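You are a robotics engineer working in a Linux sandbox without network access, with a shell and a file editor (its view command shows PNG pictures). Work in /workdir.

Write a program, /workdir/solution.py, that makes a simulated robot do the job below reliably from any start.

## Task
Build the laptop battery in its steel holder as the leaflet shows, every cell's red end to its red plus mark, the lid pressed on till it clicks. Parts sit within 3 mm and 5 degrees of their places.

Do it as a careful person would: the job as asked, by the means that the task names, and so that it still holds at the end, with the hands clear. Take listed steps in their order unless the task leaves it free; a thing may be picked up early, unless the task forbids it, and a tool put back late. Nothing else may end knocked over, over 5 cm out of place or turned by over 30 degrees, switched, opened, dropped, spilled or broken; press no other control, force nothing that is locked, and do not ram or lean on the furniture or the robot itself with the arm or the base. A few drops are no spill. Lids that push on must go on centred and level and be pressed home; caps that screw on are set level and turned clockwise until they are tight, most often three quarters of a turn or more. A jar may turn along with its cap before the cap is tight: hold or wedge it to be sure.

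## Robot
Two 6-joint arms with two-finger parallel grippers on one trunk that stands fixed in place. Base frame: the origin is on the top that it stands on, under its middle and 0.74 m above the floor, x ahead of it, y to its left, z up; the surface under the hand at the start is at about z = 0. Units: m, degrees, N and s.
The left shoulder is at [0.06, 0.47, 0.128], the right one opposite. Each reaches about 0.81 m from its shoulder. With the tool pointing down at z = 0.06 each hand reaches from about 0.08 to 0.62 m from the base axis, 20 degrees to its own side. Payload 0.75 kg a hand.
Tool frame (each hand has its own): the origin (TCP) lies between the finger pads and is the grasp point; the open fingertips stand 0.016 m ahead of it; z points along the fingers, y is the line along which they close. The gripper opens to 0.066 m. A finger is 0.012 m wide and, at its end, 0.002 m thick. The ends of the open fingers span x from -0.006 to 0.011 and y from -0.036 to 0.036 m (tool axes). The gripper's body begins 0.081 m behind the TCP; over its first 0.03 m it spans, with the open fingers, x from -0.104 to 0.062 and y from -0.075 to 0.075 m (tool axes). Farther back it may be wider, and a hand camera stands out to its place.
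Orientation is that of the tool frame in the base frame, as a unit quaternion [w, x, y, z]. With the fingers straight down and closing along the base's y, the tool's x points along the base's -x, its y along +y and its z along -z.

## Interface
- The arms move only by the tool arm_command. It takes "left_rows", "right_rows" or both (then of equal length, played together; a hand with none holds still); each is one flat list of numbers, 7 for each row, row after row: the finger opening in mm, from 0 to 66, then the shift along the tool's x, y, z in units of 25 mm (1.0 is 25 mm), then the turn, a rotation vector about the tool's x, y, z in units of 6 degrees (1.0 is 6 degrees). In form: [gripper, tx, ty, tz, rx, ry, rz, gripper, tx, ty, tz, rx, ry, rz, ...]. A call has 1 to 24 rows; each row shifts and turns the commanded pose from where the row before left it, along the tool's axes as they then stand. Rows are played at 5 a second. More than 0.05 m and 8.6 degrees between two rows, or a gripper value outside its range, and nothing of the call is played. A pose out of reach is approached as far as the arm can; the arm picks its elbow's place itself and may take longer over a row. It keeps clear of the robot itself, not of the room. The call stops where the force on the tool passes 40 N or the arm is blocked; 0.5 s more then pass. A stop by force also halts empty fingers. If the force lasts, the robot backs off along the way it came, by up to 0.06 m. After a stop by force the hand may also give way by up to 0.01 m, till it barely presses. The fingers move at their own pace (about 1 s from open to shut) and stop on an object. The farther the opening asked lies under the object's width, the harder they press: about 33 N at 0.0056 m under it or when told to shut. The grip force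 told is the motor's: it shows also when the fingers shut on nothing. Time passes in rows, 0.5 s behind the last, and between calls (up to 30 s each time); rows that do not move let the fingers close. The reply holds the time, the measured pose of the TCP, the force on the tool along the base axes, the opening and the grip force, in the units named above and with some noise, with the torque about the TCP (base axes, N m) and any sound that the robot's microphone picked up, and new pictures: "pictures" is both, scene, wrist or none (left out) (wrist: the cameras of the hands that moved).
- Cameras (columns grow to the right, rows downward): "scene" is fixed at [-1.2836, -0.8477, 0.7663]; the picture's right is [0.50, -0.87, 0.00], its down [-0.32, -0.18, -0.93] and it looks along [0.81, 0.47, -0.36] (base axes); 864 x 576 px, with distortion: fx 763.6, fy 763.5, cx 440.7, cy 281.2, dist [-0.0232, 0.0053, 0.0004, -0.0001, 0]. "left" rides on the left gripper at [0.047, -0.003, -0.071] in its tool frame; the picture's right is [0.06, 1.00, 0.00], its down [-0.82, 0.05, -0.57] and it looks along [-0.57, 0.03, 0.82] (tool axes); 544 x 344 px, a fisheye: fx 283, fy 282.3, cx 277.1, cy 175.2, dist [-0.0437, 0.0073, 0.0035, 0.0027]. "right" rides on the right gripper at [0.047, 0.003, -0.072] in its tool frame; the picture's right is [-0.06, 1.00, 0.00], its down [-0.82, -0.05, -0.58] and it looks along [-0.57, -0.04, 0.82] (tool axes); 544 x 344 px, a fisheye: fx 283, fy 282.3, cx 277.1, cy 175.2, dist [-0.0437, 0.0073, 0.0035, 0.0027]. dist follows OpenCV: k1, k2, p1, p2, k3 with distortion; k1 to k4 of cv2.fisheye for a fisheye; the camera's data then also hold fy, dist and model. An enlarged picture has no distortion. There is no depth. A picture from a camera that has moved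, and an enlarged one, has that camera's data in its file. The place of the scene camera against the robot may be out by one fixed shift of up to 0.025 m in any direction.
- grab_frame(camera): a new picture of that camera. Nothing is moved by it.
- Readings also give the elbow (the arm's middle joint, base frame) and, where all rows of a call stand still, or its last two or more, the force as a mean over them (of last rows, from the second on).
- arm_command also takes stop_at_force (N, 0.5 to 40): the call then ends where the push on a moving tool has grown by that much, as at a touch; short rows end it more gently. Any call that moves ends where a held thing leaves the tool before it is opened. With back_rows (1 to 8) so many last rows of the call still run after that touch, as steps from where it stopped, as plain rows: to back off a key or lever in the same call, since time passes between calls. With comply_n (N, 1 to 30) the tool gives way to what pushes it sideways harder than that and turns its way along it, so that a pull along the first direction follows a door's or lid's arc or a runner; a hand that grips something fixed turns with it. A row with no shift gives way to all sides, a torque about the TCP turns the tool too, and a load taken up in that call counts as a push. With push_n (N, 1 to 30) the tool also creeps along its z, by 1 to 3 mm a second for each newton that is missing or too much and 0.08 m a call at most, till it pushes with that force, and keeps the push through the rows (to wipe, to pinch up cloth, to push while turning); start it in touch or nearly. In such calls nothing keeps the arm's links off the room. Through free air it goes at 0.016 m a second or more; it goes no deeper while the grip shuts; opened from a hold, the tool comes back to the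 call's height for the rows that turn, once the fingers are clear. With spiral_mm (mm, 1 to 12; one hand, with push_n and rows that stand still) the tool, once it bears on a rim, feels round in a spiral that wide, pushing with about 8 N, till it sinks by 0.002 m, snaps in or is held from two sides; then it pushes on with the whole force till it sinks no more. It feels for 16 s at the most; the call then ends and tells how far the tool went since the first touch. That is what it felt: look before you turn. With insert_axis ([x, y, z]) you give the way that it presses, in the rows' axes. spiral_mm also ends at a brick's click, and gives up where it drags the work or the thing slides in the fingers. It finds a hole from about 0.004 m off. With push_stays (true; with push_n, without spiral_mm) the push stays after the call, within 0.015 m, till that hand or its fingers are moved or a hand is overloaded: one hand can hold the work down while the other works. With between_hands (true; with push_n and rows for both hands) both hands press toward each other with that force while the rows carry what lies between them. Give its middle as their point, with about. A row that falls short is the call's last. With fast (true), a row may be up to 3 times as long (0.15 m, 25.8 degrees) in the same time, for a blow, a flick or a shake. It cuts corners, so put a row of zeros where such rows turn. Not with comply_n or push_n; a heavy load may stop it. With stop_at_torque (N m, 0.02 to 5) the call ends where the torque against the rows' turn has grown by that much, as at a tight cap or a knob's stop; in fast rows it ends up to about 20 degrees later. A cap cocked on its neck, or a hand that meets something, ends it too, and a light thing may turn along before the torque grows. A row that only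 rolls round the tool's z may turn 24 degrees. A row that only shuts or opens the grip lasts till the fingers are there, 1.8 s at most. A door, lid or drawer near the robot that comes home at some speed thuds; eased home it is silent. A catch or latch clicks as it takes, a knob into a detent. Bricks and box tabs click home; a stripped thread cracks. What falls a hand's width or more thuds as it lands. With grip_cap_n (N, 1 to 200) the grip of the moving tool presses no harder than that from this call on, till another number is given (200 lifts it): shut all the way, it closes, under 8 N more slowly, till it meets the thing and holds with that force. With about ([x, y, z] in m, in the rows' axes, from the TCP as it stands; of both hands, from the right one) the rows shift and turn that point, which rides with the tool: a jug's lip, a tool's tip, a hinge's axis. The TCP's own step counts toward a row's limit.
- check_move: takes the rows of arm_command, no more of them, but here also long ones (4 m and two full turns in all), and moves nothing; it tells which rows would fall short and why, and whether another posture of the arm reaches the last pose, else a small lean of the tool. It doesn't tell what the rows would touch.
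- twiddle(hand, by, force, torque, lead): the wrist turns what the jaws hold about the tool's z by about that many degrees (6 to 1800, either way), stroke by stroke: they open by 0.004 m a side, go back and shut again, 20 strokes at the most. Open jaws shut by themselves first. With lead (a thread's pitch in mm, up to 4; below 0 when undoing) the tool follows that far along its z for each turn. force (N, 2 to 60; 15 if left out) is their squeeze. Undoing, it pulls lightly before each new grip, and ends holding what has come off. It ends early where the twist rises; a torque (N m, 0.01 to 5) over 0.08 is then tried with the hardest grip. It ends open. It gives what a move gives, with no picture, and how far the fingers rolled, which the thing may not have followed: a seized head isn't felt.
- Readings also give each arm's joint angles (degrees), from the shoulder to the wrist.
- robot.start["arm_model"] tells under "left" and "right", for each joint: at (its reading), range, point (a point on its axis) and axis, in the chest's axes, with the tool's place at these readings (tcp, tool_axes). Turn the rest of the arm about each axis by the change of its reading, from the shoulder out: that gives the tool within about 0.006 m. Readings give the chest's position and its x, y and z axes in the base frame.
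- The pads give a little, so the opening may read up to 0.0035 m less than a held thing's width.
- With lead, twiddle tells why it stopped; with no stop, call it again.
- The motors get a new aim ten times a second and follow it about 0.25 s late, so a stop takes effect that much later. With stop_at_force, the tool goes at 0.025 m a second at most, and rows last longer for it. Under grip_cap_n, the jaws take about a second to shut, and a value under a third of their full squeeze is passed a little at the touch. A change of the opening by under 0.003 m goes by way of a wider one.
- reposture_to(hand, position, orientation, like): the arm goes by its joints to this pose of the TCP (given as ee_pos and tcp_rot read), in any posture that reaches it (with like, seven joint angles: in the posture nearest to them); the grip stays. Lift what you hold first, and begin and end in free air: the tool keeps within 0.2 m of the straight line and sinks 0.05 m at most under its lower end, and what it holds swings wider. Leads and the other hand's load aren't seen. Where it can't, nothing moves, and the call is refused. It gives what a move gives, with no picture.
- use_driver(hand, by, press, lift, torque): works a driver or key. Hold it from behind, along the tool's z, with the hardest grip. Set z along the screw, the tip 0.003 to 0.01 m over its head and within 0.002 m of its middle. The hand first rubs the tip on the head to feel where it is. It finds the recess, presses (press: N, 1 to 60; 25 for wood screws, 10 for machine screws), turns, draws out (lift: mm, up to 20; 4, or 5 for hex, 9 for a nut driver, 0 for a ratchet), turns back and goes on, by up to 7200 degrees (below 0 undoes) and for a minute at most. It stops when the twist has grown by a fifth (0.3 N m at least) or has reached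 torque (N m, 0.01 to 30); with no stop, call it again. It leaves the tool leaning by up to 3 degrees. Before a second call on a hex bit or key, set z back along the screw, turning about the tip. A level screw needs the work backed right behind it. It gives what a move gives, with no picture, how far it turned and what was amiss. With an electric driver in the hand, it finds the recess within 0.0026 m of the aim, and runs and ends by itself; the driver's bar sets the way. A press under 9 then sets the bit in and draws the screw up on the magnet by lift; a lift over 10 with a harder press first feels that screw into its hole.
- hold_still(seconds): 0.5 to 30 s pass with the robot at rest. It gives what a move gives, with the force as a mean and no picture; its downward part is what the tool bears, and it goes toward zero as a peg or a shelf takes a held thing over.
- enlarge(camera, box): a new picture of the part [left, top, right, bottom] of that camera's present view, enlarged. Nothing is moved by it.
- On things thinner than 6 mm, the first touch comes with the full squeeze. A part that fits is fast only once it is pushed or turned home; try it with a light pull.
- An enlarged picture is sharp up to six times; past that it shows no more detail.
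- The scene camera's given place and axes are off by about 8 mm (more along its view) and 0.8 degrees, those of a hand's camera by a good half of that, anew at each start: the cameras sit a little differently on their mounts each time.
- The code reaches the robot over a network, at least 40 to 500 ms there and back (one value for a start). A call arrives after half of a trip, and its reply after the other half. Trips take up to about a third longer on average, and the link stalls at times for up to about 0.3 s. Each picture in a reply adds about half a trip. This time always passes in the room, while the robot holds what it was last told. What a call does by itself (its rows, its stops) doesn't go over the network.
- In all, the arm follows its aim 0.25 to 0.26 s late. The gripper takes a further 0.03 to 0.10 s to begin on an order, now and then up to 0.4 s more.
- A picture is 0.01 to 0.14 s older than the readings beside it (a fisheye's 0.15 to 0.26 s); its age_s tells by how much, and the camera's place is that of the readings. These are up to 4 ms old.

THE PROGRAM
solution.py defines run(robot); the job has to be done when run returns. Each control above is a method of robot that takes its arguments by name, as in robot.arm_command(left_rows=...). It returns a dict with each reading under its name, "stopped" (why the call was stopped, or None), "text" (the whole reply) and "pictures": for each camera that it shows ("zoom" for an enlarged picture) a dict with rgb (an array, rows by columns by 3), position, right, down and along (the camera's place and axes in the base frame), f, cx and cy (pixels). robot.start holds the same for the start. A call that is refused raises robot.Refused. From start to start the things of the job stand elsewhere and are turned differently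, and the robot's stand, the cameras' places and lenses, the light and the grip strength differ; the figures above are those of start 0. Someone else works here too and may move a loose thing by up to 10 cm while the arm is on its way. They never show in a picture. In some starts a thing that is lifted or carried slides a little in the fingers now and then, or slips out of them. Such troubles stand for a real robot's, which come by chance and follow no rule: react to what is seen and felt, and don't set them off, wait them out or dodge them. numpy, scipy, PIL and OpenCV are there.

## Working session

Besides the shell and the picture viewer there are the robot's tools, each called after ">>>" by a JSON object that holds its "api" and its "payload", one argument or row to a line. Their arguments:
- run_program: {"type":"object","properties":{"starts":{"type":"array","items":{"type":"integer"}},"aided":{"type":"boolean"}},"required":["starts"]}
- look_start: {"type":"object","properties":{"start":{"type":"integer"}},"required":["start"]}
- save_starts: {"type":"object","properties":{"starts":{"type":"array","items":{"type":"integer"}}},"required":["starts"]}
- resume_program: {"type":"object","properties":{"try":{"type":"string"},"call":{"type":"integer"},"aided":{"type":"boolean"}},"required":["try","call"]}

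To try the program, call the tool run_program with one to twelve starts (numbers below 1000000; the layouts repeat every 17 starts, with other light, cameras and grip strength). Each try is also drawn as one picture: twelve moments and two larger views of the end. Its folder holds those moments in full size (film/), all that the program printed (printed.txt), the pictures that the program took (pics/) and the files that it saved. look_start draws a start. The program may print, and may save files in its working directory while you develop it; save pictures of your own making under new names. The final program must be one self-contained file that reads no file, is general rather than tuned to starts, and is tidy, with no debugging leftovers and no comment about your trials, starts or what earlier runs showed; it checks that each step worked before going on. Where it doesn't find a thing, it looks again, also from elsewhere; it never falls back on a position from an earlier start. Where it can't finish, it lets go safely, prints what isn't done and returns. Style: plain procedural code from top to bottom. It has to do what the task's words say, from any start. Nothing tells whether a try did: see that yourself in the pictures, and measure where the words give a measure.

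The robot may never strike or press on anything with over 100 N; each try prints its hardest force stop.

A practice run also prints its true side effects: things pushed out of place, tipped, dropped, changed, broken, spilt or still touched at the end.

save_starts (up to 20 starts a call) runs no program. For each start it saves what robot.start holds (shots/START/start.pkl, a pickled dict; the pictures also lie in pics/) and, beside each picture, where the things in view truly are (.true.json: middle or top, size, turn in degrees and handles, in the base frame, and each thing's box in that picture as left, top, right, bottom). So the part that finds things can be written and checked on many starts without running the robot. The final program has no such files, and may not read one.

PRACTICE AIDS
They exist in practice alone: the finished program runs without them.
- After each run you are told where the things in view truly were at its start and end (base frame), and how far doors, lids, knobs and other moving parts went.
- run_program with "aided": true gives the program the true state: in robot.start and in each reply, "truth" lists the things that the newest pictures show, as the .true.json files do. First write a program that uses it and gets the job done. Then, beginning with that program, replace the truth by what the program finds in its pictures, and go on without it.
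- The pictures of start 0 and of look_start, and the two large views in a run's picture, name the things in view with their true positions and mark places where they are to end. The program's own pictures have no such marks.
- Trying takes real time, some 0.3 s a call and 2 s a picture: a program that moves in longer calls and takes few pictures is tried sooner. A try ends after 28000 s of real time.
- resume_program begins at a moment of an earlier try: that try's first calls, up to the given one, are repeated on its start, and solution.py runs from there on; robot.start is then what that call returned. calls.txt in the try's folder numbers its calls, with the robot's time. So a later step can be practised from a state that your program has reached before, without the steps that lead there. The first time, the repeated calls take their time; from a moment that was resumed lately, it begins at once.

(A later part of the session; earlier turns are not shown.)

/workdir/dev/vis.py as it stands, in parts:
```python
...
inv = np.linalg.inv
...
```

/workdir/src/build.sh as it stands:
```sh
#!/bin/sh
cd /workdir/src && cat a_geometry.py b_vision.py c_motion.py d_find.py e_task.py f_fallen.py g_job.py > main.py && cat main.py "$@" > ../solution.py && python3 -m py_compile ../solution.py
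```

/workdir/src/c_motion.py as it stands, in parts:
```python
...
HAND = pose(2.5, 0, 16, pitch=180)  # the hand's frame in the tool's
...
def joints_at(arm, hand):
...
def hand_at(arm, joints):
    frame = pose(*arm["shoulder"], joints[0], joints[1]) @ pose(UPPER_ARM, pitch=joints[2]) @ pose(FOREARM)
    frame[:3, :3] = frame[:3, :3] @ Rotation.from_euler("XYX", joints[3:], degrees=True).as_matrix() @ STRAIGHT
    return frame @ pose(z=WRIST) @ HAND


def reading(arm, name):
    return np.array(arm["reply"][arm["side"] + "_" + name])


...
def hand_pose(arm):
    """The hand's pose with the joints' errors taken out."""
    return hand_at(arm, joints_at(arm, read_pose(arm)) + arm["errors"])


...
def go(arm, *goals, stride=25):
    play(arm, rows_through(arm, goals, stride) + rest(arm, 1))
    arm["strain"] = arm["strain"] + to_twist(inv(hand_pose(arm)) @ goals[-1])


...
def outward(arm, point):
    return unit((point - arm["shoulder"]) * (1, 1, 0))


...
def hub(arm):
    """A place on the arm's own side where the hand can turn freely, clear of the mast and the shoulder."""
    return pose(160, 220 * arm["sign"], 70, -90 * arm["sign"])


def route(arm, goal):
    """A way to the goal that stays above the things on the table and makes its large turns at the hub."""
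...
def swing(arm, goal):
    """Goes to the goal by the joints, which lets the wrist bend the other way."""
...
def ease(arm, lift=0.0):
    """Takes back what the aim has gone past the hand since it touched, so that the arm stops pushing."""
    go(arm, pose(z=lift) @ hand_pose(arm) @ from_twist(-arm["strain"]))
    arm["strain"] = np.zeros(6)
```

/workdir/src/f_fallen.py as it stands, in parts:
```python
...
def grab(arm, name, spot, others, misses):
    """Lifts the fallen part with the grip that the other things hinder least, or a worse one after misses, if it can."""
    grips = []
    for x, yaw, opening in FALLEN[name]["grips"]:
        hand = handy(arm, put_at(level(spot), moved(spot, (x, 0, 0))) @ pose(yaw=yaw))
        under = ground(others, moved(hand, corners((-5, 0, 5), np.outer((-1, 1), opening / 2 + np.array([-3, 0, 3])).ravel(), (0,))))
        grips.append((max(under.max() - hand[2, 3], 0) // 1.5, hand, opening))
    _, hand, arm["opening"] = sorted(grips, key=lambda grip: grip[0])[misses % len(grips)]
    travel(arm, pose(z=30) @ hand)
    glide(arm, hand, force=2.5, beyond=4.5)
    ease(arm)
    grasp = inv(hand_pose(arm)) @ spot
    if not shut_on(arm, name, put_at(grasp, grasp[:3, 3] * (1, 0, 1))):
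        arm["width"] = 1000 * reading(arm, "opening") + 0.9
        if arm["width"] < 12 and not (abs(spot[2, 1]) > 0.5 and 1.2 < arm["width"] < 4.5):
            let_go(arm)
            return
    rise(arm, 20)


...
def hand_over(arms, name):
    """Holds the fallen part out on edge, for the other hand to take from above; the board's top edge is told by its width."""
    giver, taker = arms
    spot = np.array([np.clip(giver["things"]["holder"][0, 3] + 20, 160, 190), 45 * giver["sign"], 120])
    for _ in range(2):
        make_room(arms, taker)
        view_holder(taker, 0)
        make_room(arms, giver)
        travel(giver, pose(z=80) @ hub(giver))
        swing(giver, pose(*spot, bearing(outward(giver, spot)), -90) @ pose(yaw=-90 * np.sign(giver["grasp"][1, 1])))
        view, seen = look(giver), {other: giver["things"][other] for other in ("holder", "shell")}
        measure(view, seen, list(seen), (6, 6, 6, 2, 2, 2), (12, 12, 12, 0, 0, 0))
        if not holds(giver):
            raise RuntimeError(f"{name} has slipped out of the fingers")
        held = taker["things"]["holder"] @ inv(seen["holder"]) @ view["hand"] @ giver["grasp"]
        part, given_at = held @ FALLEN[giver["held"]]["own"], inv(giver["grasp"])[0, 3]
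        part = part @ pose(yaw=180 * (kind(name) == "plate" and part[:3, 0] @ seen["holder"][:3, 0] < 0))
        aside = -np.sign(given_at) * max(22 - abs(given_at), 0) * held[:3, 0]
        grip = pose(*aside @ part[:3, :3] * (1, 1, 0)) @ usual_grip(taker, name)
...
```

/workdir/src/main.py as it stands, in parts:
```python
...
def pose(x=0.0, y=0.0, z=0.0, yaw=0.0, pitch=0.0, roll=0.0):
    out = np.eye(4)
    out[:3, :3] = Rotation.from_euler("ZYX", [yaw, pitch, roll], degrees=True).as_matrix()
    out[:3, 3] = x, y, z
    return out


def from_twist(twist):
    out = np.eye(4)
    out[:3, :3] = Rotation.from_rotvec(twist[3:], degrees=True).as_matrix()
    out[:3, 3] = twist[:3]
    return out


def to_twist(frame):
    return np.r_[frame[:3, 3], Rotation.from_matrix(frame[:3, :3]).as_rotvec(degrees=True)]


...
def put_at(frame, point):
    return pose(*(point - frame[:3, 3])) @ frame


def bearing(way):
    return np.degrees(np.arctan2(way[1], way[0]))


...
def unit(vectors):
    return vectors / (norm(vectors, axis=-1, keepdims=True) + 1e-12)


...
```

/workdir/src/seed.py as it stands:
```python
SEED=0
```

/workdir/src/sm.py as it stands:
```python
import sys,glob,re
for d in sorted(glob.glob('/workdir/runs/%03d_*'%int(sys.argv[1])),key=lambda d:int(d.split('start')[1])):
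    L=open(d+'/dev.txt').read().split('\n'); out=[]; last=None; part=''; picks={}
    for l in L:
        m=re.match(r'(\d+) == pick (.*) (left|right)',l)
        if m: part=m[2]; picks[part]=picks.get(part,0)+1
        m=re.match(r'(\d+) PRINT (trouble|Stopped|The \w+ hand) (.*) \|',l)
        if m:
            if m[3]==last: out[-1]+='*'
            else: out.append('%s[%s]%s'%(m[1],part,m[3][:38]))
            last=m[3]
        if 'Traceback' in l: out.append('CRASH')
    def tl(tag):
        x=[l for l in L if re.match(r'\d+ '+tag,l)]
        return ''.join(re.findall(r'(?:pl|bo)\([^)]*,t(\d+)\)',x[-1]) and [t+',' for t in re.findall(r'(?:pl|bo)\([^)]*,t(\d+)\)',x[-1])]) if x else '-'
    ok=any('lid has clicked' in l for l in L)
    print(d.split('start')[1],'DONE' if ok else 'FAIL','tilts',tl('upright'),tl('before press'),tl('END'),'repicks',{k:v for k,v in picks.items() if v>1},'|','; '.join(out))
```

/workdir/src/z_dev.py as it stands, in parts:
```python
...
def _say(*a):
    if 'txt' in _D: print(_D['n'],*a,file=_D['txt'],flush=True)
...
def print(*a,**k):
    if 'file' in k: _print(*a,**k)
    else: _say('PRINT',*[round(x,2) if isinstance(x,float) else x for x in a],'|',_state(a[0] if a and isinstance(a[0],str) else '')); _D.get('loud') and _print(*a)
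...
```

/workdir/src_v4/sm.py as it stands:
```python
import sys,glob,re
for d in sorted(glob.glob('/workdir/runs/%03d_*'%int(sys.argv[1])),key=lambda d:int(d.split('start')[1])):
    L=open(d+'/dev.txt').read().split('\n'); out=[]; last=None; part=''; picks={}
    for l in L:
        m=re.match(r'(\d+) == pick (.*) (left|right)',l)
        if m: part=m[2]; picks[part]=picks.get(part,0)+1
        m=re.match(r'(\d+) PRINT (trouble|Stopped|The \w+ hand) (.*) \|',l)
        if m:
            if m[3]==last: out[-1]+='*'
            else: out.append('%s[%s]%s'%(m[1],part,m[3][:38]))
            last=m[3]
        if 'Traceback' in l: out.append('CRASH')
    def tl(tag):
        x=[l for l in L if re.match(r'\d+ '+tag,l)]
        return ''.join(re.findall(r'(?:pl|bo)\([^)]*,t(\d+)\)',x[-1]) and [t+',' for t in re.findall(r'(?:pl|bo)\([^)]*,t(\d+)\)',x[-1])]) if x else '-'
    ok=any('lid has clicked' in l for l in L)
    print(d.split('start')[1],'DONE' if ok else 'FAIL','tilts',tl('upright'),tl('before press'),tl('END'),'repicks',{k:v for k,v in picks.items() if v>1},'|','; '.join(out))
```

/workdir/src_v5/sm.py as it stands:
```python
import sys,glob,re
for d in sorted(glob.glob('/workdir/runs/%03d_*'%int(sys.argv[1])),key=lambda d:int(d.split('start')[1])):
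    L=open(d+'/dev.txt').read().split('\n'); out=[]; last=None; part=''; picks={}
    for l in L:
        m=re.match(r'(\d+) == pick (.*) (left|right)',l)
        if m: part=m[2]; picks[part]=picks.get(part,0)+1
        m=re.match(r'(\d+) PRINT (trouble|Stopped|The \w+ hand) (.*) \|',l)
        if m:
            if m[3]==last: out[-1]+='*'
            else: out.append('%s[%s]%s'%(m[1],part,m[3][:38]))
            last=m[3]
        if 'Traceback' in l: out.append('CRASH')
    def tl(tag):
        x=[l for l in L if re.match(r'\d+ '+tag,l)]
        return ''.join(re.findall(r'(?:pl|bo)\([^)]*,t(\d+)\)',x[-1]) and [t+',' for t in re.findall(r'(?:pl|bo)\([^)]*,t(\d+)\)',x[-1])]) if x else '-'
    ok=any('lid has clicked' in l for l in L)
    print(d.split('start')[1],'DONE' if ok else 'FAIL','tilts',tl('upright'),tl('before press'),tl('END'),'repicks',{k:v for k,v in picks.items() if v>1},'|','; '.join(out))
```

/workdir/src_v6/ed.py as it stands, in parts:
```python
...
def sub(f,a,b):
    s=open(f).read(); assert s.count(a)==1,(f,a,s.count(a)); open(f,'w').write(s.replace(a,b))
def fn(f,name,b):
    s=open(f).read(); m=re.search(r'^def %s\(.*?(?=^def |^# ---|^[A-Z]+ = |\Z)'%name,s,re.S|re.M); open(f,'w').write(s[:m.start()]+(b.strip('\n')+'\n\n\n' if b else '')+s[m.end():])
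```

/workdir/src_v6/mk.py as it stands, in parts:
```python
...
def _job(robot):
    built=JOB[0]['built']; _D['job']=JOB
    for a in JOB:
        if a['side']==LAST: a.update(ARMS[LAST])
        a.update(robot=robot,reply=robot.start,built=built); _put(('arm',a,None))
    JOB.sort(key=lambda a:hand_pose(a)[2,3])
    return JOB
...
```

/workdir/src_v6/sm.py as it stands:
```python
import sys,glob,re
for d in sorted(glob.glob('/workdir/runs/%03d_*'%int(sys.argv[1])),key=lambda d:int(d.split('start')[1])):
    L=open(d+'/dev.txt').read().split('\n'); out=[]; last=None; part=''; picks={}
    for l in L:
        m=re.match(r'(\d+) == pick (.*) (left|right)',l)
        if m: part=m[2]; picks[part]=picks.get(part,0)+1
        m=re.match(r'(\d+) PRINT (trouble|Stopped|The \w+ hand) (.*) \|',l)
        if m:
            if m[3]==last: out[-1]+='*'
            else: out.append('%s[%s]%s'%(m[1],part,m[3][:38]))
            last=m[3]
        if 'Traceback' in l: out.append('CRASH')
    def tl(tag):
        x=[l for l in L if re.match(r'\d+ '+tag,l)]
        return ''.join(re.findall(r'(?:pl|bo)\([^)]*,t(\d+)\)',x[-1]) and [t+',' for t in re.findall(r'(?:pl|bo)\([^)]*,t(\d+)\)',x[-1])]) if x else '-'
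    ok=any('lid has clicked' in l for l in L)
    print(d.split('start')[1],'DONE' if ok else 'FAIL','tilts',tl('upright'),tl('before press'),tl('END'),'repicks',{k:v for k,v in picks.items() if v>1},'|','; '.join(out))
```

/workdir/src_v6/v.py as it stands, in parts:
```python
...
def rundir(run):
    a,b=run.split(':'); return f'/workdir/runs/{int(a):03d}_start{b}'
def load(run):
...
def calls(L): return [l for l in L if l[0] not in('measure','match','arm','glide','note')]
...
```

>>> {"api": "run_program", "payload": {
  "starts": [17,18,19,20],
  "aided": true
}}

```text
start 17: the program ran to its end; ended at 562 s after 325 calls; force stops 0; side effects: none; picture: runs/036_start17/film.png
truly, at the start (base frame, m): steel battery holder middle [0.151, 0.02, 0.009], turned -74.0 degrees; lower battery shell middle [-0.009, -0.273, 0.006], turned -90.0 degrees; contact plate middle [0.189, -0.157, 0.014], turned -95.0 degrees; contact plate middle [0.186, -0.197, 0.014], turned -95.0 degrees; protection board middle [0.181, -0.285, 0.013], turned -95.0 degrees; lithium cell middle [0.052, 0.328, 0.014], turned -8.0 degrees; lithium cell middle [0.045, 0.279, 0.014], turned 172.0 degrees; lithium cell middle [0.039, 0.229, 0.014], turned -8.0 degrees; lithium cell middle [0.151, 0.315, 0.014], turned -8.0 degrees; lithium cell middle [0.144, 0.265, 0.014], turned -8.0 degrees; lithium cell middle [0.138, 0.216, 0.014], turned 172.0 degrees; battery lid middle [0.076, -0.241, 0.007], turned -86.0 degrees; leaflet middle [0.415, -0.091, 0.133], turned -102.0 degrees; slotted parts rack middle [0.182, -0.245, 0.007], turned -95.0 degrees; cell rack middle [0.095, 0.272, 0.004], turned -98.0 degrees
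truly, at the end (base frame, m): steel battery holder middle [0.151, 0.02, 0.009], turned -74.0 degrees; lower battery shell middle [0.151, 0.021, 0.018], turned -73.0 degrees; contact plate middle [0.006, -0.219, 0.002], turned 0.0 degrees; contact plate middle [0.187, -0.201, 0.014], turned -95.0 degrees; protection board middle [0.182, -0.289, 0.013], turned -95.0 degrees; lithium cell middle [0.052, 0.328, 0.014], turned -8.0 degrees; lithium cell middle [0.045, 0.279, 0.014], turned 172.0 degrees; lithium cell middle [0.039, 0.229, 0.014], turned -8.0 degrees; lithium cell middle [0.151, 0.315, 0.014], turned -8.0 degrees; lithium cell middle [0.144, 0.265, 0.014], turned -8.0 degrees; lithium cell middle [0.138, 0.216, 0.014], turned 172.0 degrees; battery lid middle [0.076, -0.241, 0.007], turned -86.0 degrees; slotted parts rack middle [0.183, -0.249, 0.007], turned -95.0 degrees; cell rack middle [0.095, 0.272, 0.004], turned -98.0 degrees; leaflet middle [0.415, -0.091, 0.133], turned -102.0 degrees

start 18: the program ran to its end; ended at 858 s after 465 calls; force stops 0; side effects: none; picture: runs/036_start18/film.png
truly, at the start (base frame, m): steel battery holder middle [0.178, -0.045, 0.009], turned 78.0 degrees; lower battery shell middle [0.251, 0.23, 0.006], turned 87.0 degrees; contact plate middle [0.004, 0.109, 0.014], turned 98.0 degrees; contact plate middle [-0.002, 0.149, 0.014], turned 98.0 degrees; protection board middle [-0.017, 0.235, 0.013], turned 98.0 degrees; lithium cell middle [0.199, -0.37, 0.014], turned 164.0 degrees; lithium cell middle [0.212, -0.322, 0.014], turned -16.0 degrees; lithium cell middle [0.226, -0.274, 0.014], turned 164.0 degrees; lithium cell middle [0.103, -0.343, 0.014], turned 164.0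 degrees; lithium cell middle [0.116, -0.295, 0.014], turned 164.0 degrees; lithium cell middle [0.13, -0.247, 0.014], turned -16.0 degrees; battery lid middle [0.165, 0.234, 0.007], turned 90.0 degrees; cell rack middle [0.164, -0.309, 0.004], turned 74.0 degrees
truly, at the end (base frame, m): steel battery holder middle [0.109, -0.032, 0.009], turned 78.0 degrees; lower battery shell middle [0.108, -0.031, 0.018], turned 78.0 degrees; contact plate middle [0.004, 0.065, 0.002], turned 80.0 degrees; contact plate middle [-0.002, 0.154, 0.014], turned 99.0 degrees; protection board middle [-0.018, 0.241, 0.013], turned 99.0 degrees; lithium cell middle [0.199, -0.37, 0.014], turned 164.0 degrees; lithium cell middle [0.212, -0.322, 0.014], turned -16.0 degrees; lithium cell middle [0.226, -0.274, 0.014], turned 164.0 degrees; lithium cell middle [0.103, -0.343, 0.014], turned 164.0 degrees; lithium cell middle [0.116, -0.295, 0.014], turned 164.0 degrees; lithium cell middle [0.13, -0.247, 0.014], turned -16.0 degrees; battery lid middle [0.165, 0.234, 0.007], turned 90.0 degrees; slotted parts rack middle [-0.01, 0.202, 0.007], turned 99.0 degrees; cell rack middle [0.164, -0.309, 0.004], turned 74.0 degrees; leaflet middle [-0.183, -0.052, 0.133], turned 86.0 degrees

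start 19: the program ran to its end; ended at 769 s after 407 calls; force stops 0; side effects: bp link is still touched; picture: runs/036_start19/film.png
truly, at the start (base frame, m): steel battery holder middle [0.138, 0.007, 0.009], turned -99.0 degrees; lower battery shell middle [-0.004, -0.28, 0.006], turned -93.0 degrees; contact plate middle [0.185, -0.191, 0.014], turned -88.0 degrees; contact plate middle [0.187, -0.231, 0.014], turned -88.0 degrees; protection board middle [0.193, -0.319, 0.013], turned -88.0 degrees; lithium cell middle [0.091, 0.339, 0.014], turned -6.0 degrees; lithium cell middle [0.085, 0.289, 0.014], turned 174.0 degrees; lithium cell middle [0.08, 0.239, 0.014], turned -6.0 degrees; lithium cell middle [0.19, 0.328, 0.014], turned -6.0 degrees; lithium cell middle [0.185, 0.278, 0.014], turned -6.0 degrees; lithium cell middle [0.179, 0.228, 0.014], turned 174.0 degrees; battery lid middle [0.084, -0.275, 0.007], turned -89.0 degrees; slotted parts rack middle [0.189, -0.279, 0.007], turned -88.0 degrees; cell rack middle [0.135, 0.284, 0.004], turned -96.0 degrees; leaflet middle [0.355, -0.067, 0.133], turned -87.0 degrees
truly, at the end (base frame, m): steel battery holder middle [0.138, 0.007, 0.009], turned -99.0 degrees; lower battery shell middle [0.137, 0.008, 0.018], turned -99.0 degrees; contact plate middle [0.16, -0.214, 0.154], turned -110.0 degrees; contact plate middle [0.187, -0.233, 0.014], turned -87.0 degrees; protection board middle [0.193, -0.321, 0.013], turned -87.0 degrees; lithium cell middle [0.091, 0.339, 0.014], turned -6.0 degrees; lithium cell middle [0.085, 0.289, 0.014], turned 174.0 degrees; lithium cell middle [0.08, 0.239, 0.014], turned -6.0 degrees; lithium cell middle [0.19, 0.328, 0.014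], turned -6.0 degrees; lithium cell middle [0.185, 0.278, 0.014], turned -6.0 degrees; lithium cell middle [0.179, 0.228, 0.014], turned 174.0 degrees; battery lid middle [0.084, -0.275, 0.007], turned -89.0 degrees; slotted parts rack middle [0.189, -0.281, 0.007], turned -87.0 degrees; cell rack middle [0.135, 0.284, 0.004], turned -96.0 degrees; leaflet middle [0.359, -0.058, 0.133], turned -89.0 degrees

start 20: the program ran to its end; ended at 593 s after 328 calls; force stops 0; side effects: bp link is still touched; picture: runs/036_start20/film.png
truly, at the start (base frame, m): steel battery holder middle [0.142, 0.008, 0.009], turned -76.0 degrees; lower battery shell middle [-0.023, -0.226, 0.006], turned -91.0 degrees; contact plate middle [0.217, -0.163, 0.014], turned -91.0 degrees; contact plate middle [0.217, -0.203, 0.014], turned -91.0 degrees; protection board middle [0.218, -0.291, 0.013], turned -91.0 degrees; lithium cell middle [0.085, 0.324, 0.014], turned -7.0 degrees; lithium cell middle [0.079, 0.274, 0.014], turned 173.0 degrees; lithium cell middle [0.074, 0.224, 0.014], turned -7.0 degrees; lithium cell middle [0.185, 0.312, 0.014], turned -7.0 degrees; lithium cell middle [0.179, 0.262, 0.014], turned -7.0 degrees; lithium cell middle [0.173, 0.213, 0.014], turned 173.0 degrees; battery lid middle [0.106, -0.284, 0.007], turned -96.0 degrees; slotted parts rack middle [0.216, -0.251, 0.007], turned -91.0 degrees; cell rack middle [0.129, 0.268, 0.004], turned -97.0 degrees; leaflet middle [0.387, -0.05, 0.133], turned -85.0 degrees
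truly, at the end (base frame, m): steel battery holder middle [0.142, 0.008, 0.009], turned -76.0 degrees; lower battery shell middle [0.142, 0.009, 0.018], turned -76.0 degrees; contact plate middle [0.163, -0.214, 0.155], turned -80.0 degrees; contact plate middle [0.217, -0.205, 0.014], turned -91.0 degrees; protection board middle [0.218, -0.293, 0.013], turned -91.0 degrees; lithium cell middle [0.085, 0.324, 0.014], turned -7.0 degrees; lithium cell middle [0.079, 0.274, 0.014], turned 173.0 degrees; lithium cell middle [0.074, 0.224, 0.014], turned -7.0 degrees; lithium cell middle [0.185, 0.312, 0.014], turned -7.0 degrees; lithium cell middle [0.179, 0.262, 0.014], turned -7.0 degrees; lithium cell middle [0.173, 0.213, 0.014], turned 173.0 degrees; battery lid middle [0.106, -0.284, 0.007], turned -96.0 degrees; slotted parts rack middle [0.216, -0.253, 0.007], turned -91.0 degrees; cell rack middle [0.129, 0.268, 0.004], turned -97.0 degrees; leaflet middle [0.387, -0.05, 0.133], turned -85.0 degrees
```

```bash
cd /workdir/src; python3 sm.py 36; for s in 17 18 19 20; do echo == $s; grep "PRINT\|TRUE\|Error\|REFUSED\|END\|File" ../runs/036_start$s/dev.txt | cut -c1-130 | head -32; done
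```

```text
17 FAIL tilts - -  repicks {} | 137[plate 1]induced; 189[plate 1]it found no way there; nothing moved*; 325[plate 1]stopped in row 1 (right hand): the hel
18 FAIL tilts - -  repicks {'plate 1': 4} | 11[]the holder is not where it was seen; 147[plate 1]induced; 243[plate 1]plate 1 is not where it was seen; 348[plate 1]plate 1 was not gripped*
19 FAIL tilts - -  repicks {} | 140[plate 1]induced; 268[plate 1]it found no way there; nothing moved**
20 FAIL tilts - -  repicks {} | 134[plate 1]induced; 184[plate 1]it found no way there; nothing moved**
== 17
108 PRINT shell seated [-0.8  0.2 -0.4 -0.  -0.1  0.2] -0.2 | (-1,0,z18,t0)
136 PRINT induced drop plate 1 7 20 [ 161.2  -219.82   85.07]
137 PRINT trouble induced | 
157 TRUE [([154.0, -186.0, 7.0], 176.0, 99), ([186.0, -200.0, 14.0], -94.0, 0)] 1s
157 PRINT fallen_plate 0.97 [ 156. -188.    5.    0.    0.   38.] [ 0.16 -0.09  0.98] | 
157 PRINT strip [0.3  0.   0.04] | 
183 PRINT hand_over
189 REFUSED reposture_to it found no way there; nothing moved
189 PRINT trouble it found no way there; nothing moved | 
189 PRINT lay_flat
231 TRUE [([3.0, -223.0, 2.0], 1.0, 90)] 1s
231 PRINT fallen_plate 0.97 [   3. -223.    1.    0.    0.   90.] [-0.01  0.03  1.  ] | 
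231 PRINT strip [0.42 0.   0.17] | 
253 PRINT hand_over
259 REFUSED reposture_to it found no way there; nothing moved
259 PRINT trouble it found no way there; nothing moved | 
259 PRINT lay_flat
300 TRUE [([5.0, -221.0, 2.0], 0.0, 90)] 1s
300 PRINT fallen_plate 0.98 [   5. -221.   -0.    0.    0.   89.] [-0.01 -0.1   1.  ] | 
300 PRINT strip [0.43 0.   0.11] | 
324 PRINT hand_over
325 PRINT trouble stopped in row 1 (right hand): the held thing left the tool; the commanded pose is now the measured one | 
325 END sh(-1,0,z18,t0) pl pl bo ce ce ce ce ce ce li
== 18
11 PRINT trouble the holder is not where it was seen | 
118 PRINT shell seated [ 0.4  0.6 -0.2 -0.1  0.  -0. ] -0.1 | (1,1,z18,t0)
146 PRINT induced drop plate 1 2 26 [ -1.93 110.63  87.92]
147 PRINT trouble induced | 
167 TRUE [] 1s
167 PRINT fallen_plate 0.1 [ 59.  94.   6.   0.   0. -70.] [-0.02  0.69  0.72] | 
174 TRUE [([-2.0, 151.0, 14.0], 98.0, 0)] 1s
174 PRINT fallen_plate 0.43 [ -8. 160.  26.   0.   0.  10.] [-0.09  0.4   0.91] | 
196 TRUE [] 1s
196 PRINT fallen_plate 0.18 [ 177. -297.    4.    0.    0.   -4.] [-0.13 -0.73  0.67] | 
202 TRUE [] 1s
202 PRINT fallen_plate 0.23 [ 167. -326.    2.    0.    0.  -16.] [-0.01  0.62  0.79] | 
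208 TRUE [] 1s
208 PRINT fallen_plate 0.19 [ 166. -287.   21.    0.    0.  -88.] [ 0.14 -0.73  0.66] | 
243 PRINT trouble plate 1 is not where it was seen | 
264 TRUE [([-2.0, 151.0, 14.0], 98.0, 0)] 1s
264 PRINT fallen_plate 0.47 [ -8. 160.  25.   0.   0.   9.] [-0.02  0.05  1.  ] | 
286 TRUE [] 1s
286 PRINT fallen_plate 0.22 [ 179. -277.   12.    0.    0.  -16.] [-0.02 -0.65  0.76] | 
292 TRUE [] 1s
292 PRINT fallen_plate 0.23 [ 165. -326.    2.    0.    0.  164.] [-0.03 -0.59  0.8 ] | 
348 PRINT trouble plate 1 was not gripped | 
371 TRUE [([-2.0, 152.0, 14.0], 98.0, 0)] 1s
371 PRINT fallen_plate 0.43 [ -9. 159.  27.   0.   0.   9.] [-0.02  0.36  0.93] | 
378 TRUE [] 1s
378 PRINT fallen_plate 0.18 [56. 82.  6.  0.  0. 79.] [-0.04  0.82  0.57] | 
399 TRUE [] 1s
399 PRINT fallen_plate 0.22 [ 179. -277.   13.    0.    0.  -16.] [-0.01 -0.71  0.71] | 
406 TRUE [] 1s
406 PRINT fallen_plate 0.25 [ 165. -326.    7.    0.    0.  160.] [0.01 0.12 0.99] | 
463 PRINT trouble plate 1 was not gripped | 
465 END sh(1,1,z18,t0) pl pl bo ce ce ce ce ce ce li
== 19
113 PRINT shell seated [-0.4 -0.3 -0.3  1.  -0.  -0.1] 0.3 | (-1,-1,z18,t0)
139 PRINT induced drop plate 1 1 18 [ 193.64 -182.83   69.6 ]
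140 PRINT trouble induced | 
161 TRUE [([188.0, -209.0, 7.0], -87.0, 90), ([187.0, -233.0, 14.0], -87.0, 0)] 1s
161 PRINT fallen_plate 0.83 [ 194. -201.    8.    0.    0.  176.] [ 0.01 -0.23  0.97] | 
161 PRINT strip [0.34 0.   0.03] | 
186 PRINT lay_flat
230 TRUE [] 1s
230 PRINT fallen_plate 0.43 [267. 136.   3.   0.   0.  93.] [ 0.02 -0.26  0.97] | 
237 TRUE [([2.0, -186.0, 2.0], -90.0, 90)] 1s
237 PRINT fallen_plate 0.98 [   5. -181.    1.    0.    0.    1.] [-0.01 -0.04  1.  ] | 
237 PRINT strip [0.06 0.   0.23] | 
261 PRINT hand_over
268 REFUSED reposture_to it found no way there; nothing moved
268 PRINT trouble it found no way there; nothing moved | 
268 PRINT lay_flat
310 TRUE [([2.0, -186.0, 2.0], -1.0, 90)] 1s
310 PRINT fallen_plate 0.98 [   4. -180.   -1.    0.    0.   90.] [0.01 0.06 1.  ] | 
310 PRINT strip [0.14 0.   0.39] | 
332 PRINT hand_over
338 REFUSED reposture_to it found no way there; nothing moved
338 PRINT trouble it found no way there; nothing moved | 
338 PRINT lay_flat
379 TRUE [([3.0, -187.0, 2.0], -1.0, 90)] 1s
379 PRINT fallen_plate 0.99 [   5. -181.   -1.    0.    0.   90.] [0.01 0.01 1.  ] | 
379 PRINT strip [0.14 0.   0.39] | 
401 PRINT hand_over
407 REFUSED reposture_to it found no way there; nothing moved
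407 PRINT trouble it found no way there; nothing moved | 
407 END sh(-1,-1,z18,t0) pl pl bo ce ce ce ce ce ce li
== 20
106 PRINT shell seated [-0.9  0.5 -0.2  0.5 -0.  -0.1] 0.2 | (-1,0,z18,t0)
133 PRINT induced drop plate 1 4 20 [ 191.46 -188.08   85.58]
134 PRINT trouble induced | 
154 TRUE [([166.0, -151.0, 2.0], -20.0, 90)] 1s
154 PRINT fallen_plate 0.99 [ 166. -144.    0.    0.    0.   74.] [ 0.02 -0.03  1.  ] | 
154 PRINT strip [0.06 0.   0.32] | 
178 PRINT hand_over
184 REFUSED reposture_to it found no way there; nothing moved
184 PRINT trouble it found no way there; nothing moved | 
184 PRINT lay_flat
226 TRUE [([7.0, -166.0, 2.0], -1.0, 90)] 1s
226 PRINT fallen_plate 0.99 [   5. -160.   -0.    0.    0.   89.] [ 0.04 -0.    1.  ] | 
226 PRINT strip [0.17 0.   0.32] | 
249 PRINT hand_over
255 REFUSED reposture_to it found no way there; nothing moved
255 PRINT trouble it found no way there; nothing moved | 
255 PRINT lay_flat
297 TRUE [([7.0, -166.0, 2.0], 0.0, 90)] 1s
297 PRINT fallen_plate 0.99 [   5. -160.    1.    0.    0.   90.] [-0.   -0.04  1.  ] | 
297 PRINT strip [0.1  0.   0.38] | 
322 PRINT hand_over
328 REFUSED reposture_to it found no way there; nothing moved
328 PRINT trouble it found no way there; nothing moved | 
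328 END sh(-1,0,z18,t0) pl pl bo ce ce ce ce ce ce li
```

```bash
cd /workdir/src; cat > q.py <<'E'
from v import *
arm={'shoulder':np.array([60.,-470,128]),'sign':-1}
def path(A,B):
    a,b=joints_at(arm,A),joints_at(arm,B)
    P=np.array([(hand_at(arm,a+(b-a)*t)@inv(HAND))[:3,3] for t in np.linspace(0,1,11)]); print(a.round(),b.round(),P[:,2].round())
for y in (80,45):
    s=np.array([170,-y,120]); G=pose(*s,bearing(outward(arm,s)),-90)@pose(yaw=90)
    path(pose(z=80)@hub(arm),G)
M=pose(*s+(-10,-40,40),bearing(outward(arm,s)),-45)@pose(yaw=45); path(pose(z=80)@hub(arm),M); path(M,G)
E
python3 q.py; grep -v "measure\|match" ../runs/036_start17/dev.txt | tail -8 | cut -c1-200;  grep "opening (0" ../runs/036_start*/dev.txt | cut -c12-80
```

```text
[ 68. -94. 107.  -0.  77. -22.] [ 75. -68. 144.   1. -76. -90.] [166. 137. 114.  97.  85.  79.  78.  82.  91. 104. 120.]
[ 68. -94. 107.  -0.  77. -22.] [ 76. -65. 137.   1. -72. -90.] [166. 139. 118. 102.  91.  85.  84.  88.  95. 106. 120.]
[ 68. -94. 107.  -0.  77. -22.] [ 76. -95. 119.  -1.  22. -44.] [166. 161. 158. 156. 155. 155. 156. 159. 162. 167. 173.]
[ 76. -95. 119.  -1.  22. -44.] [ 76. -65. 137.   1. -72. -90.] [173. 162. 153. 145. 138. 132. 127. 123. 121. 120. 120.]
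280 opening (48,) 47.9 0.2
300 TRUE [([5.0, -221.0, 2.0], 0.0, 90)] 1s
300 PRINT fallen_plate 0.98 [   5. -221.   -0.    0.    0.   89.] [-0.01 -0.1   1.  ] | 
300 PRINT strip [0.43 0.   0.11] | 
321 glide 20 steps h=0.1 [ 0.6 -0.2  0.1 -0.3 -0.6  0. ] [ 0.3 -2.4 12.1]
323 opening (0,) 16.1 31.1
324 PRINT hand_over
325 END sh(-1,0,z18,t0) pl pl bo ce ce ce ce ce ce li
_start17/dev.txt:76 opening (0,) 54.199999999999996 31.2
_start17/dev.txt:133 opening (0,) 2.8 31.1
_start17/dev.txt:182 opening (0,) 15.7 30.8
_start17/dev.txt:252 opening (0,) 15.7 31.2
_start17/dev.txt:323 opening (0,) 16.1 31.1
_start18/dev.txt:87 opening (0,) 54.1 24.2
_start18/dev.txt:143 opening (0,) 2.7 23.5
_start18/dev.txt:348 opening (0,) 0.0 18.1
_start18/dev.txt:463 opening (0,) 9.700000000000001 23.9
_start19/dev.txt:82 opening (0,) 53.900000000000006 32.3
_start19/dev.txt:136 opening (0,) 2.4 33.3
_start19/dev.txt:185 opening (0,) 38.800000000000004 32.7
_start19/dev.txt:260 opening (0,) 15.7 33.8
_start19/dev.txt:331 opening (0,) 15.7 32.5
_start19/dev.txt:400 opening (0,) 15.7 33.0
_start20/dev.txt:75 opening (0,) 53.900000000000006 29.1
_start20/dev.txt:130 opening (0,) 2.7 28.6
_start20/dev.txt:177 opening (0,) 15.9 29.0
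_start20/dev.txt:248 opening (0,) 15.9 29.3
_start20/dev.txt:321 opening (0,) 15.9 29.3
```

```bash
cd /workdir/src; grep -n "reposture" ../runs/036_start20/calls.txt | head -2 | cut -c1-300; sed -n 203,207p ../runs/036_start20/calls.txt | cut -c1-100; cat > e14.py <<'E'
def _run(robot):
    arms=_job(robot); a=[x for x in arms if x['held']][0]; H=pose(z=80)@hub(a)
    def tr(tag,G):
        try: swing(a,G); _say('PRINT ok',tag,reading(a,'joint angles')); return True
        except robot.Refused as e: _say('PRINT no',tag); return False
    for x,y,z in ((170,80,120),(170,45,140),(170,45,170)):
        s=np.array([x,-y,z]); az=bearing(outward(a,s))
        if tr((x,y,z),pose(*s,az,-90)@pose(yaw=90)): tr('back',H)
    s=np.array([170,-45,120]); az=bearing(outward(a,s))
    go(a,pose(*s-90*outward(a,s)+(0,0,40),az,-40)); _say('PRINT J',reading(a,'joint angles'))
    for yaw in (0,90,-90,0):
        G=pose(*s,az,-90)@pose(yaw=yaw); go(a,G); _say('PRINT J',reading(a,'joint angles'),to_twist(inv(G)@hand_pose(a)),a['reply']['time_s'])
    go(a,pose(*s-90*outward(a,s)+(0,0,40),az,-40)); _say('PRINT J',reading(a,'joint angles'),a['reply']['time_s'])
E
python3 -W ignore mk.py 36:20 183 e14.py; cat > rc.py <<'E'
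# rc.py RUN DEVCALL -> the line of calls.txt with the same robot time
from v import *
C=calls(load(sys.argv[1])); t=C[int(sys.argv[2])][2]['time_s']; print(t)
import re
for l in open(rundir(sys.argv[1])+'/calls.txt'):
    if any(abs(float(x)-t)<.25 for x in re.findall(r'\d+\.\d',l)): print(l.strip()[:100])
E
python3 rc.py 36:20 183
```

```text
203 366.3 s arm_command
204 367.5 s arm_command
205 369.5 s arm_command
206 372.1 s arm_command
207 377.5 s arm_command
339.6
183 339.6 s arm_command
```

>>> {"api": "resume_program", "payload": {
  "try": "036_start20",
  "call": 183,
  "aided": true
}}

```text
start 20: the program ran to its end; ended at 360 s after 9 calls; force stops 0; side effects: bp link is still touched; picture: runs/037_start20/film.png
truly, at the start (base frame, m): steel battery holder middle [0.142, 0.008, 0.009], turned -76.0 degrees; lower battery shell middle [-0.023, -0.226, 0.006], turned -91.0 degrees; contact plate middle [0.217, -0.163, 0.014], turned -91.0 degrees; contact plate middle [0.217, -0.203, 0.014], turned -91.0 degrees; protection board middle [0.218, -0.291, 0.013], turned -91.0 degrees; lithium cell middle [0.085, 0.324, 0.014], turned -7.0 degrees; lithium cell middle [0.079, 0.274, 0.014], turned 173.0 degrees; lithium cell middle [0.074, 0.224, 0.014], turned -7.0 degrees; lithium cell middle [0.185, 0.312, 0.014], turned -7.0 degrees; lithium cell middle [0.179, 0.262, 0.014], turned -7.0 degrees; lithium cell middle [0.173, 0.213, 0.014], turned 173.0 degrees; battery lid middle [0.106, -0.284, 0.007], turned -96.0 degrees; slotted parts rack middle [0.216, -0.251, 0.007], turned -91.0 degrees; cell rack middle [0.129, 0.268, 0.004], turned -97.0 degrees; leaflet middle [0.387, -0.05, 0.133], turned -85.0 degrees
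truly, at the end (base frame, m): steel battery holder middle [0.142, 0.008, 0.009], turned -76.0 degrees; lower battery shell middle [0.142, 0.009, 0.018], turned -76.0 degrees; contact plate middle [0.152, -0.132, 0.162], turned 72.0 degrees; contact plate middle [0.217, -0.205, 0.014], turned -91.0 degrees; protection board middle [0.218, -0.293, 0.013], turned -91.0 degrees; lithium cell middle [0.085, 0.324, 0.014], turned -7.0 degrees; lithium cell middle [0.079, 0.274, 0.014], turned 173.0 degrees; lithium cell middle [0.074, 0.224, 0.014], turned -7.0 degrees; lithium cell middle [0.185, 0.312, 0.014], turned -7.0 degrees; lithium cell middle [0.179, 0.262, 0.014], turned -7.0 degrees; lithium cell middle [0.173, 0.213, 0.014], turned 173.0 degrees; battery lid middle [0.106, -0.284, 0.007], turned -96.0 degrees; slotted parts rack middle [0.216, -0.253, 0.007], turned -91.0 degrees; cell rack middle [0.129, 0.268, 0.004], turned -97.0 degrees; leaflet middle [0.387, -0.05, 0.133], turned -85.0 degrees
```

```bash
cd /workdir/src; cut -c1-250 ../runs/037_start20/dev.txt | head -40
```

```text
1 REFUSED reposture_to it found no way there; nothing moved
1 PRINT no (170, 80, 120)
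2 REFUSED reposture_to it found no way there; nothing moved
2 PRINT no (170, 45, 140)
3 REFUSED reposture_to it found no way there; nothing moved
3 PRINT no (170, 45, 170)
4 PRINT J [ 75.2 -23.6   0.  133.   -2.1  32.   -0.9]
5 PRINT J [ 75.8  13.2   0.  148.2  -1.1 -69.9  -0.6] [-0.86  1.01  0.09 -0.01  0.25 -0.55] 345.0
6 PRINT J [ 76.1  13.6   0.  148.2  -1.1 -71.1 -90.9] [ 1.18 -2.61 -0.39 -0.39 -0.41 -0.17] 348.4
7 PRINT J [ 75.4  14.1   0.  148.1  -1.6 -71.3  88.3] [-1.65  0.04 -0.65  0.26 -0.09  0.84] 354.0
8 PRINT J [ 75.3  13.8   0.  148.1  -1.6 -70.1   0. ] [-4.14 -0.94 -0.64  0.05  0.58 -0.9 ] 357.4
9 PRINT J [ 75.6 -25.3   0.  135.5  -2.9  31.3   0.7] 359.9
9 END sh(-1,0,z18,t0) pl pl bo ce ce ce ce ce ce li
```

```bash
cd /workdir/src; cat > q.py <<'E'
from ed import *
fn('c_motion.py','swing','')
fn('c_motion.py','travel','''
def upright_at_hub(arm, hand):
    """The pose high over the hub from which the wrist has only to bend to point the hand that way."""
    bend = np.degrees(np.arccos(hand[2, 2])) * unit(np.cross(hand[:3, 2], (0, 0, 1)))
    return put_at(from_twist(np.r_[0, 0, 0, bend]) @ hand, hub(arm)[:3, 3] + (0, 0, 80))


def travel(arm, goal):
    now = hand_pose(arm)
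    if now[2, 2] < 0.7:
        go(arm, now @ pose(z=40), upright_at_hub(arm, now), stride=15)
    go(arm, *route(arm, goal))
''')
sub('f_fallen.py','''        travel(giver, pose(z=80) @ hub(giver))
        swing(giver, pose(*spot, bearing(outward(giver, spot)), -90) @ pose(yaw=-90 * np.sign(giver["grasp"][1, 1])))
''','''        offer = pose(*spot, bearing(outward(giver, spot)), -90) @ pose(yaw=-90 * np.sign(giver["grasp"][1, 1]))
        travel(giver, upright_at_hub(giver, offer))
        go(giver, offer)
''')
sub('f_fallen.py','''    ease(arm)
    grasp =''','''    ease(arm, -1.5)
    grasp =''')
E
python3 q.py;  echo "SEED=1" > seed.py; ./build.sh z_dev.py seed.py e13.py; cat > rs.sh <<'E'
for d in ../runs/0$1_start${2:-*}; do echo == $d; grep "PRINT\|TRUE\|Error\|REFUSED\|END\|File\|opening (0" $d/dev.txt | grep -v "TRUE \[\]\|fallen_..... 0\.[0-3]\|shell seated" | sed 's/PRINT //; s/\.0\b//g; s/  */ /g' | cut -c1-120 | head -${3:-40}; done
E
```

```text
(no output)
```

>>> {"api": "run_program", "payload": {
  "starts": [17,18,19,20],
  "aided": true
}}

```text
start 17: the program ran to its end; ended at 915 s after 472 calls; force stops 0; side effects: bp link is still touched; picture: runs/038_start17/film.png
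truly, at the start (base frame, m): steel battery holder middle [0.151, 0.02, 0.009], turned -74.0 degrees; lower battery shell middle [-0.009, -0.273, 0.006], turned -90.0 degrees; contact plate middle [0.189, -0.157, 0.014], turned -95.0 degrees; contact plate middle [0.186, -0.197, 0.014], turned -95.0 degrees; protection board middle [0.181, -0.285, 0.013], turned -95.0 degrees; lithium cell middle [0.052, 0.328, 0.014], turned -8.0 degrees; lithium cell middle [0.045, 0.279, 0.014], turned 172.0 degrees; lithium cell middle [0.039, 0.229, 0.014], turned -8.0 degrees; lithium cell middle [0.151, 0.315, 0.014], turned -8.0 degrees; lithium cell middle [0.144, 0.265, 0.014], turned -8.0 degrees; lithium cell middle [0.138, 0.216, 0.014], turned 172.0 degrees; battery lid middle [0.076, -0.241, 0.007], turned -86.0 degrees; leaflet middle [0.415, -0.091, 0.133], turned -102.0 degrees; slotted parts rack middle [0.182, -0.245, 0.007], turned -95.0 degrees; cell rack middle [0.095, 0.272, 0.004], turned -98.0 degrees
truly, at the end (base frame, m): steel battery holder middle [0.151, 0.021, 0.009], turned -74.0 degrees; lower battery shell middle [0.151, 0.022, 0.018], turned -74.0 degrees; contact plate middle [0.149, -0.107, 0.129], turned 71.0 degrees; contact plate middle [0.185, -0.2, 0.014], turned -94.0 degrees; protection board middle [0.181, -0.288, 0.013], turned -94.0 degrees; lithium cell middle [0.052, 0.328, 0.014], turned -8.0 degrees; lithium cell middle [0.045, 0.279, 0.014], turned 172.0 degrees; lithium cell middle [0.039, 0.229, 0.014], turned -8.0 degrees; lithium cell middle [0.151, 0.315, 0.014], turned -8.0 degrees; lithium cell middle [0.144, 0.265, 0.014], turned -8.0 degrees; lithium cell middle [0.138, 0.216, 0.014], turned 172.0 degrees; battery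 lid middle [0.076, -0.241, 0.007], turned -86.0 degrees; slotted parts rack middle [0.181, -0.248, 0.007], turned -94.0 degrees; leaflet middle [0.415, -0.091, 0.133], turned -102.0 degrees; cell rack middle [0.095, 0.272, 0.004], turned -98.0 degrees

start 18: the program ran to its end; ended at 800 s after 444 calls; force stops 0; side effects: bp link is still touched; picture: runs/038_start18/film.png
truly, at the start (base frame, m): steel battery holder middle [0.178, -0.045, 0.009], turned 78.0 degrees; lower battery shell middle [0.251, 0.23, 0.006], turned 87.0 degrees; contact plate middle [0.004, 0.109, 0.014], turned 98.0 degrees; contact plate middle [-0.002, 0.149, 0.014], turned 98.0 degrees; protection board middle [-0.017, 0.235, 0.013], turned 98.0 degrees; lithium cell middle [0.199, -0.37, 0.014], turned 164.0 degrees; lithium cell middle [0.212, -0.322, 0.014], turned -16.0 degrees; lithium cell middle [0.226, -0.274, 0.014], turned 164.0 degrees; lithium cell middle [0.103, -0.343, 0.014], turned 164.0 degrees; lithium cell middle [0.116, -0.295, 0.014], turned 164.0 degrees; lithium cell middle [0.13, -0.247, 0.014], turned -16.0 degrees; battery lid middle [0.165, 0.234, 0.007], turned 90.0 degrees; cell rack middle [0.164, -0.309, 0.004], turned 74.0 degrees
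truly, at the end (base frame, m): steel battery holder middle [0.178, -0.045, 0.009], turned 78.0 degrees; lower battery shell middle [0.177, -0.045, 0.018], turned 78.0 degrees; contact plate middle [0.196, 0.115, 0.139], turned 109.0 degrees; contact plate middle [-0.002, 0.15, 0.014], turned 98.0 degrees; protection board middle [-0.017, 0.237, 0.013], turned 98.0 degrees; lithium cell middle [0.199, -0.37, 0.014], turned 164.0 degrees; lithium cell middle [0.212, -0.322, 0.014], turned -16.0 degrees; lithium cell middle [0.226, -0.274, 0.014], turned 164.0 degrees; lithium cell middle [0.103, -0.343, 0.014], turned 164.0 degrees; lithium cell middle [0.116, -0.295, 0.014], turned 164.0 degrees; lithium cell middle [0.13, -0.247, 0.014], turned -16.0 degrees; battery lid middle [0.165, 0.234, 0.007], turned 90.0 degrees; slotted parts rack middle [-0.009, 0.197, 0.007], turned 98.0 degrees; leaflet middle [-0.183, -0.052, 0.133], turned 86.0 degrees; cell rack middle [0.164, -0.309, 0.004], turned 74.0 degrees

start 19: the program ran to its end; ended at 1202 s after 571 calls; force stops 0; side effects: bp link is still touched; picture: runs/038_start19/film.png
truly, at the start (base frame, m): steel battery holder middle [0.138, 0.007, 0.009], turned -99.0 degrees; lower battery shell middle [-0.004, -0.28, 0.006], turned -93.0 degrees; contact plate middle [0.185, -0.191, 0.014], turned -88.0 degrees; contact plate middle [0.187, -0.231, 0.014], turned -88.0 degrees; protection board middle [0.193, -0.319, 0.013], turned -88.0 degrees; lithium cell middle [0.091, 0.339, 0.014], turned -6.0 degrees; lithium cell middle [0.085, 0.289, 0.014], turned 174.0 degrees; lithium cell middle [0.08, 0.239, 0.014], turned -6.0 degrees; lithium cell middle [0.19, 0.328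, 0.014], turned -6.0 degrees; lithium cell middle [0.185, 0.278, 0.014], turned -6.0 degrees; lithium cell middle [0.179, 0.228, 0.014], turned 174.0 degrees; battery lid middle [0.084, -0.275, 0.007], turned -89.0 degrees; slotted parts rack middle [0.189, -0.279, 0.007], turned -88.0 degrees; cell rack middle [0.135, 0.284, 0.004], turned -96.0 degrees; leaflet middle [0.355, -0.067, 0.133], turned -87.0 degrees
truly, at the end (base frame, m): steel battery holder middle [0.138, 0.007, 0.009], turned -99.0 degrees; lower battery shell middle [0.138, 0.008, 0.018], turned -99.0 degrees; contact plate middle [0.145, -0.114, 0.134], turned -108.0 degrees; contact plate middle [0.187, -0.24, 0.014], turned -88.0 degrees; protection board middle [0.192, -0.328, 0.013], turned -88.0 degrees; lithium cell middle [0.091, 0.339, 0.014], turned -6.0 degrees; lithium cell middle [0.085, 0.289, 0.014], turned 174.0 degrees; lithium cell middle [0.08, 0.239, 0.014], turned -6.0 degrees; lithium cell middle [0.19, 0.328, 0.014], turned -6.0 degrees; lithium cell middle [0.185, 0.278, 0.014], turned -6.0 degrees; lithium cell middle [0.179, 0.228, 0.014], turned 174.0 degrees; battery lid middle [0.084, -0.275, 0.007], turned -89.0 degrees; slotted parts rack middle [0.188, -0.288, 0.007], turned -88.0 degrees; leaflet middle [0.362, -0.057, 0.133], turned -89.0 degrees; cell rack middle [0.135, 0.284, 0.004], turned -96.0 degrees

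start 20: the program ran to its end; ended at 696 s after 343 calls; force stops 0; side effects: bp link is still touched; picture: runs/038_start20/film.png
truly, at the start (base frame, m): steel battery holder middle [0.142, 0.008, 0.009], turned -76.0 degrees; lower battery shell middle [-0.023, -0.226, 0.006], turned -91.0 degrees; contact plate middle [0.217, -0.163, 0.014], turned -91.0 degrees; contact plate middle [0.217, -0.203, 0.014], turned -91.0 degrees; protection board middle [0.218, -0.291, 0.013], turned -91.0 degrees; lithium cell middle [0.085, 0.324, 0.014], turned -7.0 degrees; lithium cell middle [0.079, 0.274, 0.014], turned 173.0 degrees; lithium cell middle [0.074, 0.224, 0.014], turned -7.0 degrees; lithium cell middle [0.185, 0.312, 0.014], turned -7.0 degrees; lithium cell middle [0.179, 0.262, 0.014], turned -7.0 degrees; lithium cell middle [0.173, 0.213, 0.014], turned 173.0 degrees; battery lid middle [0.106, -0.284, 0.007], turned -96.0 degrees; slotted parts rack middle [0.216, -0.251, 0.007], turned -91.0 degrees; cell rack middle [0.129, 0.268, 0.004], turned -97.0 degrees; leaflet middle [0.387, -0.05, 0.133], turned -85.0 degrees
truly, at the end (base frame, m): steel battery holder middle [0.142, 0.008, 0.009], turned -76.0 degrees; lower battery shell middle [0.142, 0.009, 0.018], turned -76.0 degrees; contact plate middle [0.143, -0.109, 0.137], turned -104.0 degrees; contact plate middle [0.217, -0.206, 0.014], turned -91.0 degrees; protection board middle [0.218, -0.294, 0.013], turned -91.0 degrees; lithium cell middle [0.085, 0.324, 0.014], turned -7.0 degrees; lithium cell middle [0.079, 0.274, 0.014], turned 173.0 degrees; lithium cell middle [0.074, 0.224, 0.014], turned -7.0 degrees; lithium cell middle [0.185, 0.312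, 0.014], turned -7.0 degrees; lithium cell middle [0.179, 0.262, 0.014], turned -7.0 degrees; lithium cell middle [0.173, 0.213, 0.014], turned 173.0 degrees; battery lid middle [0.106, -0.284, 0.007], turned -96.0 degrees; slotted parts rack middle [0.216, -0.254, 0.007], turned -91.0 degrees; leaflet middle [0.387, -0.05, 0.133], turned -85.0 degrees; cell rack middle [0.129, 0.268, 0.004], turned -97.0 degrees
```

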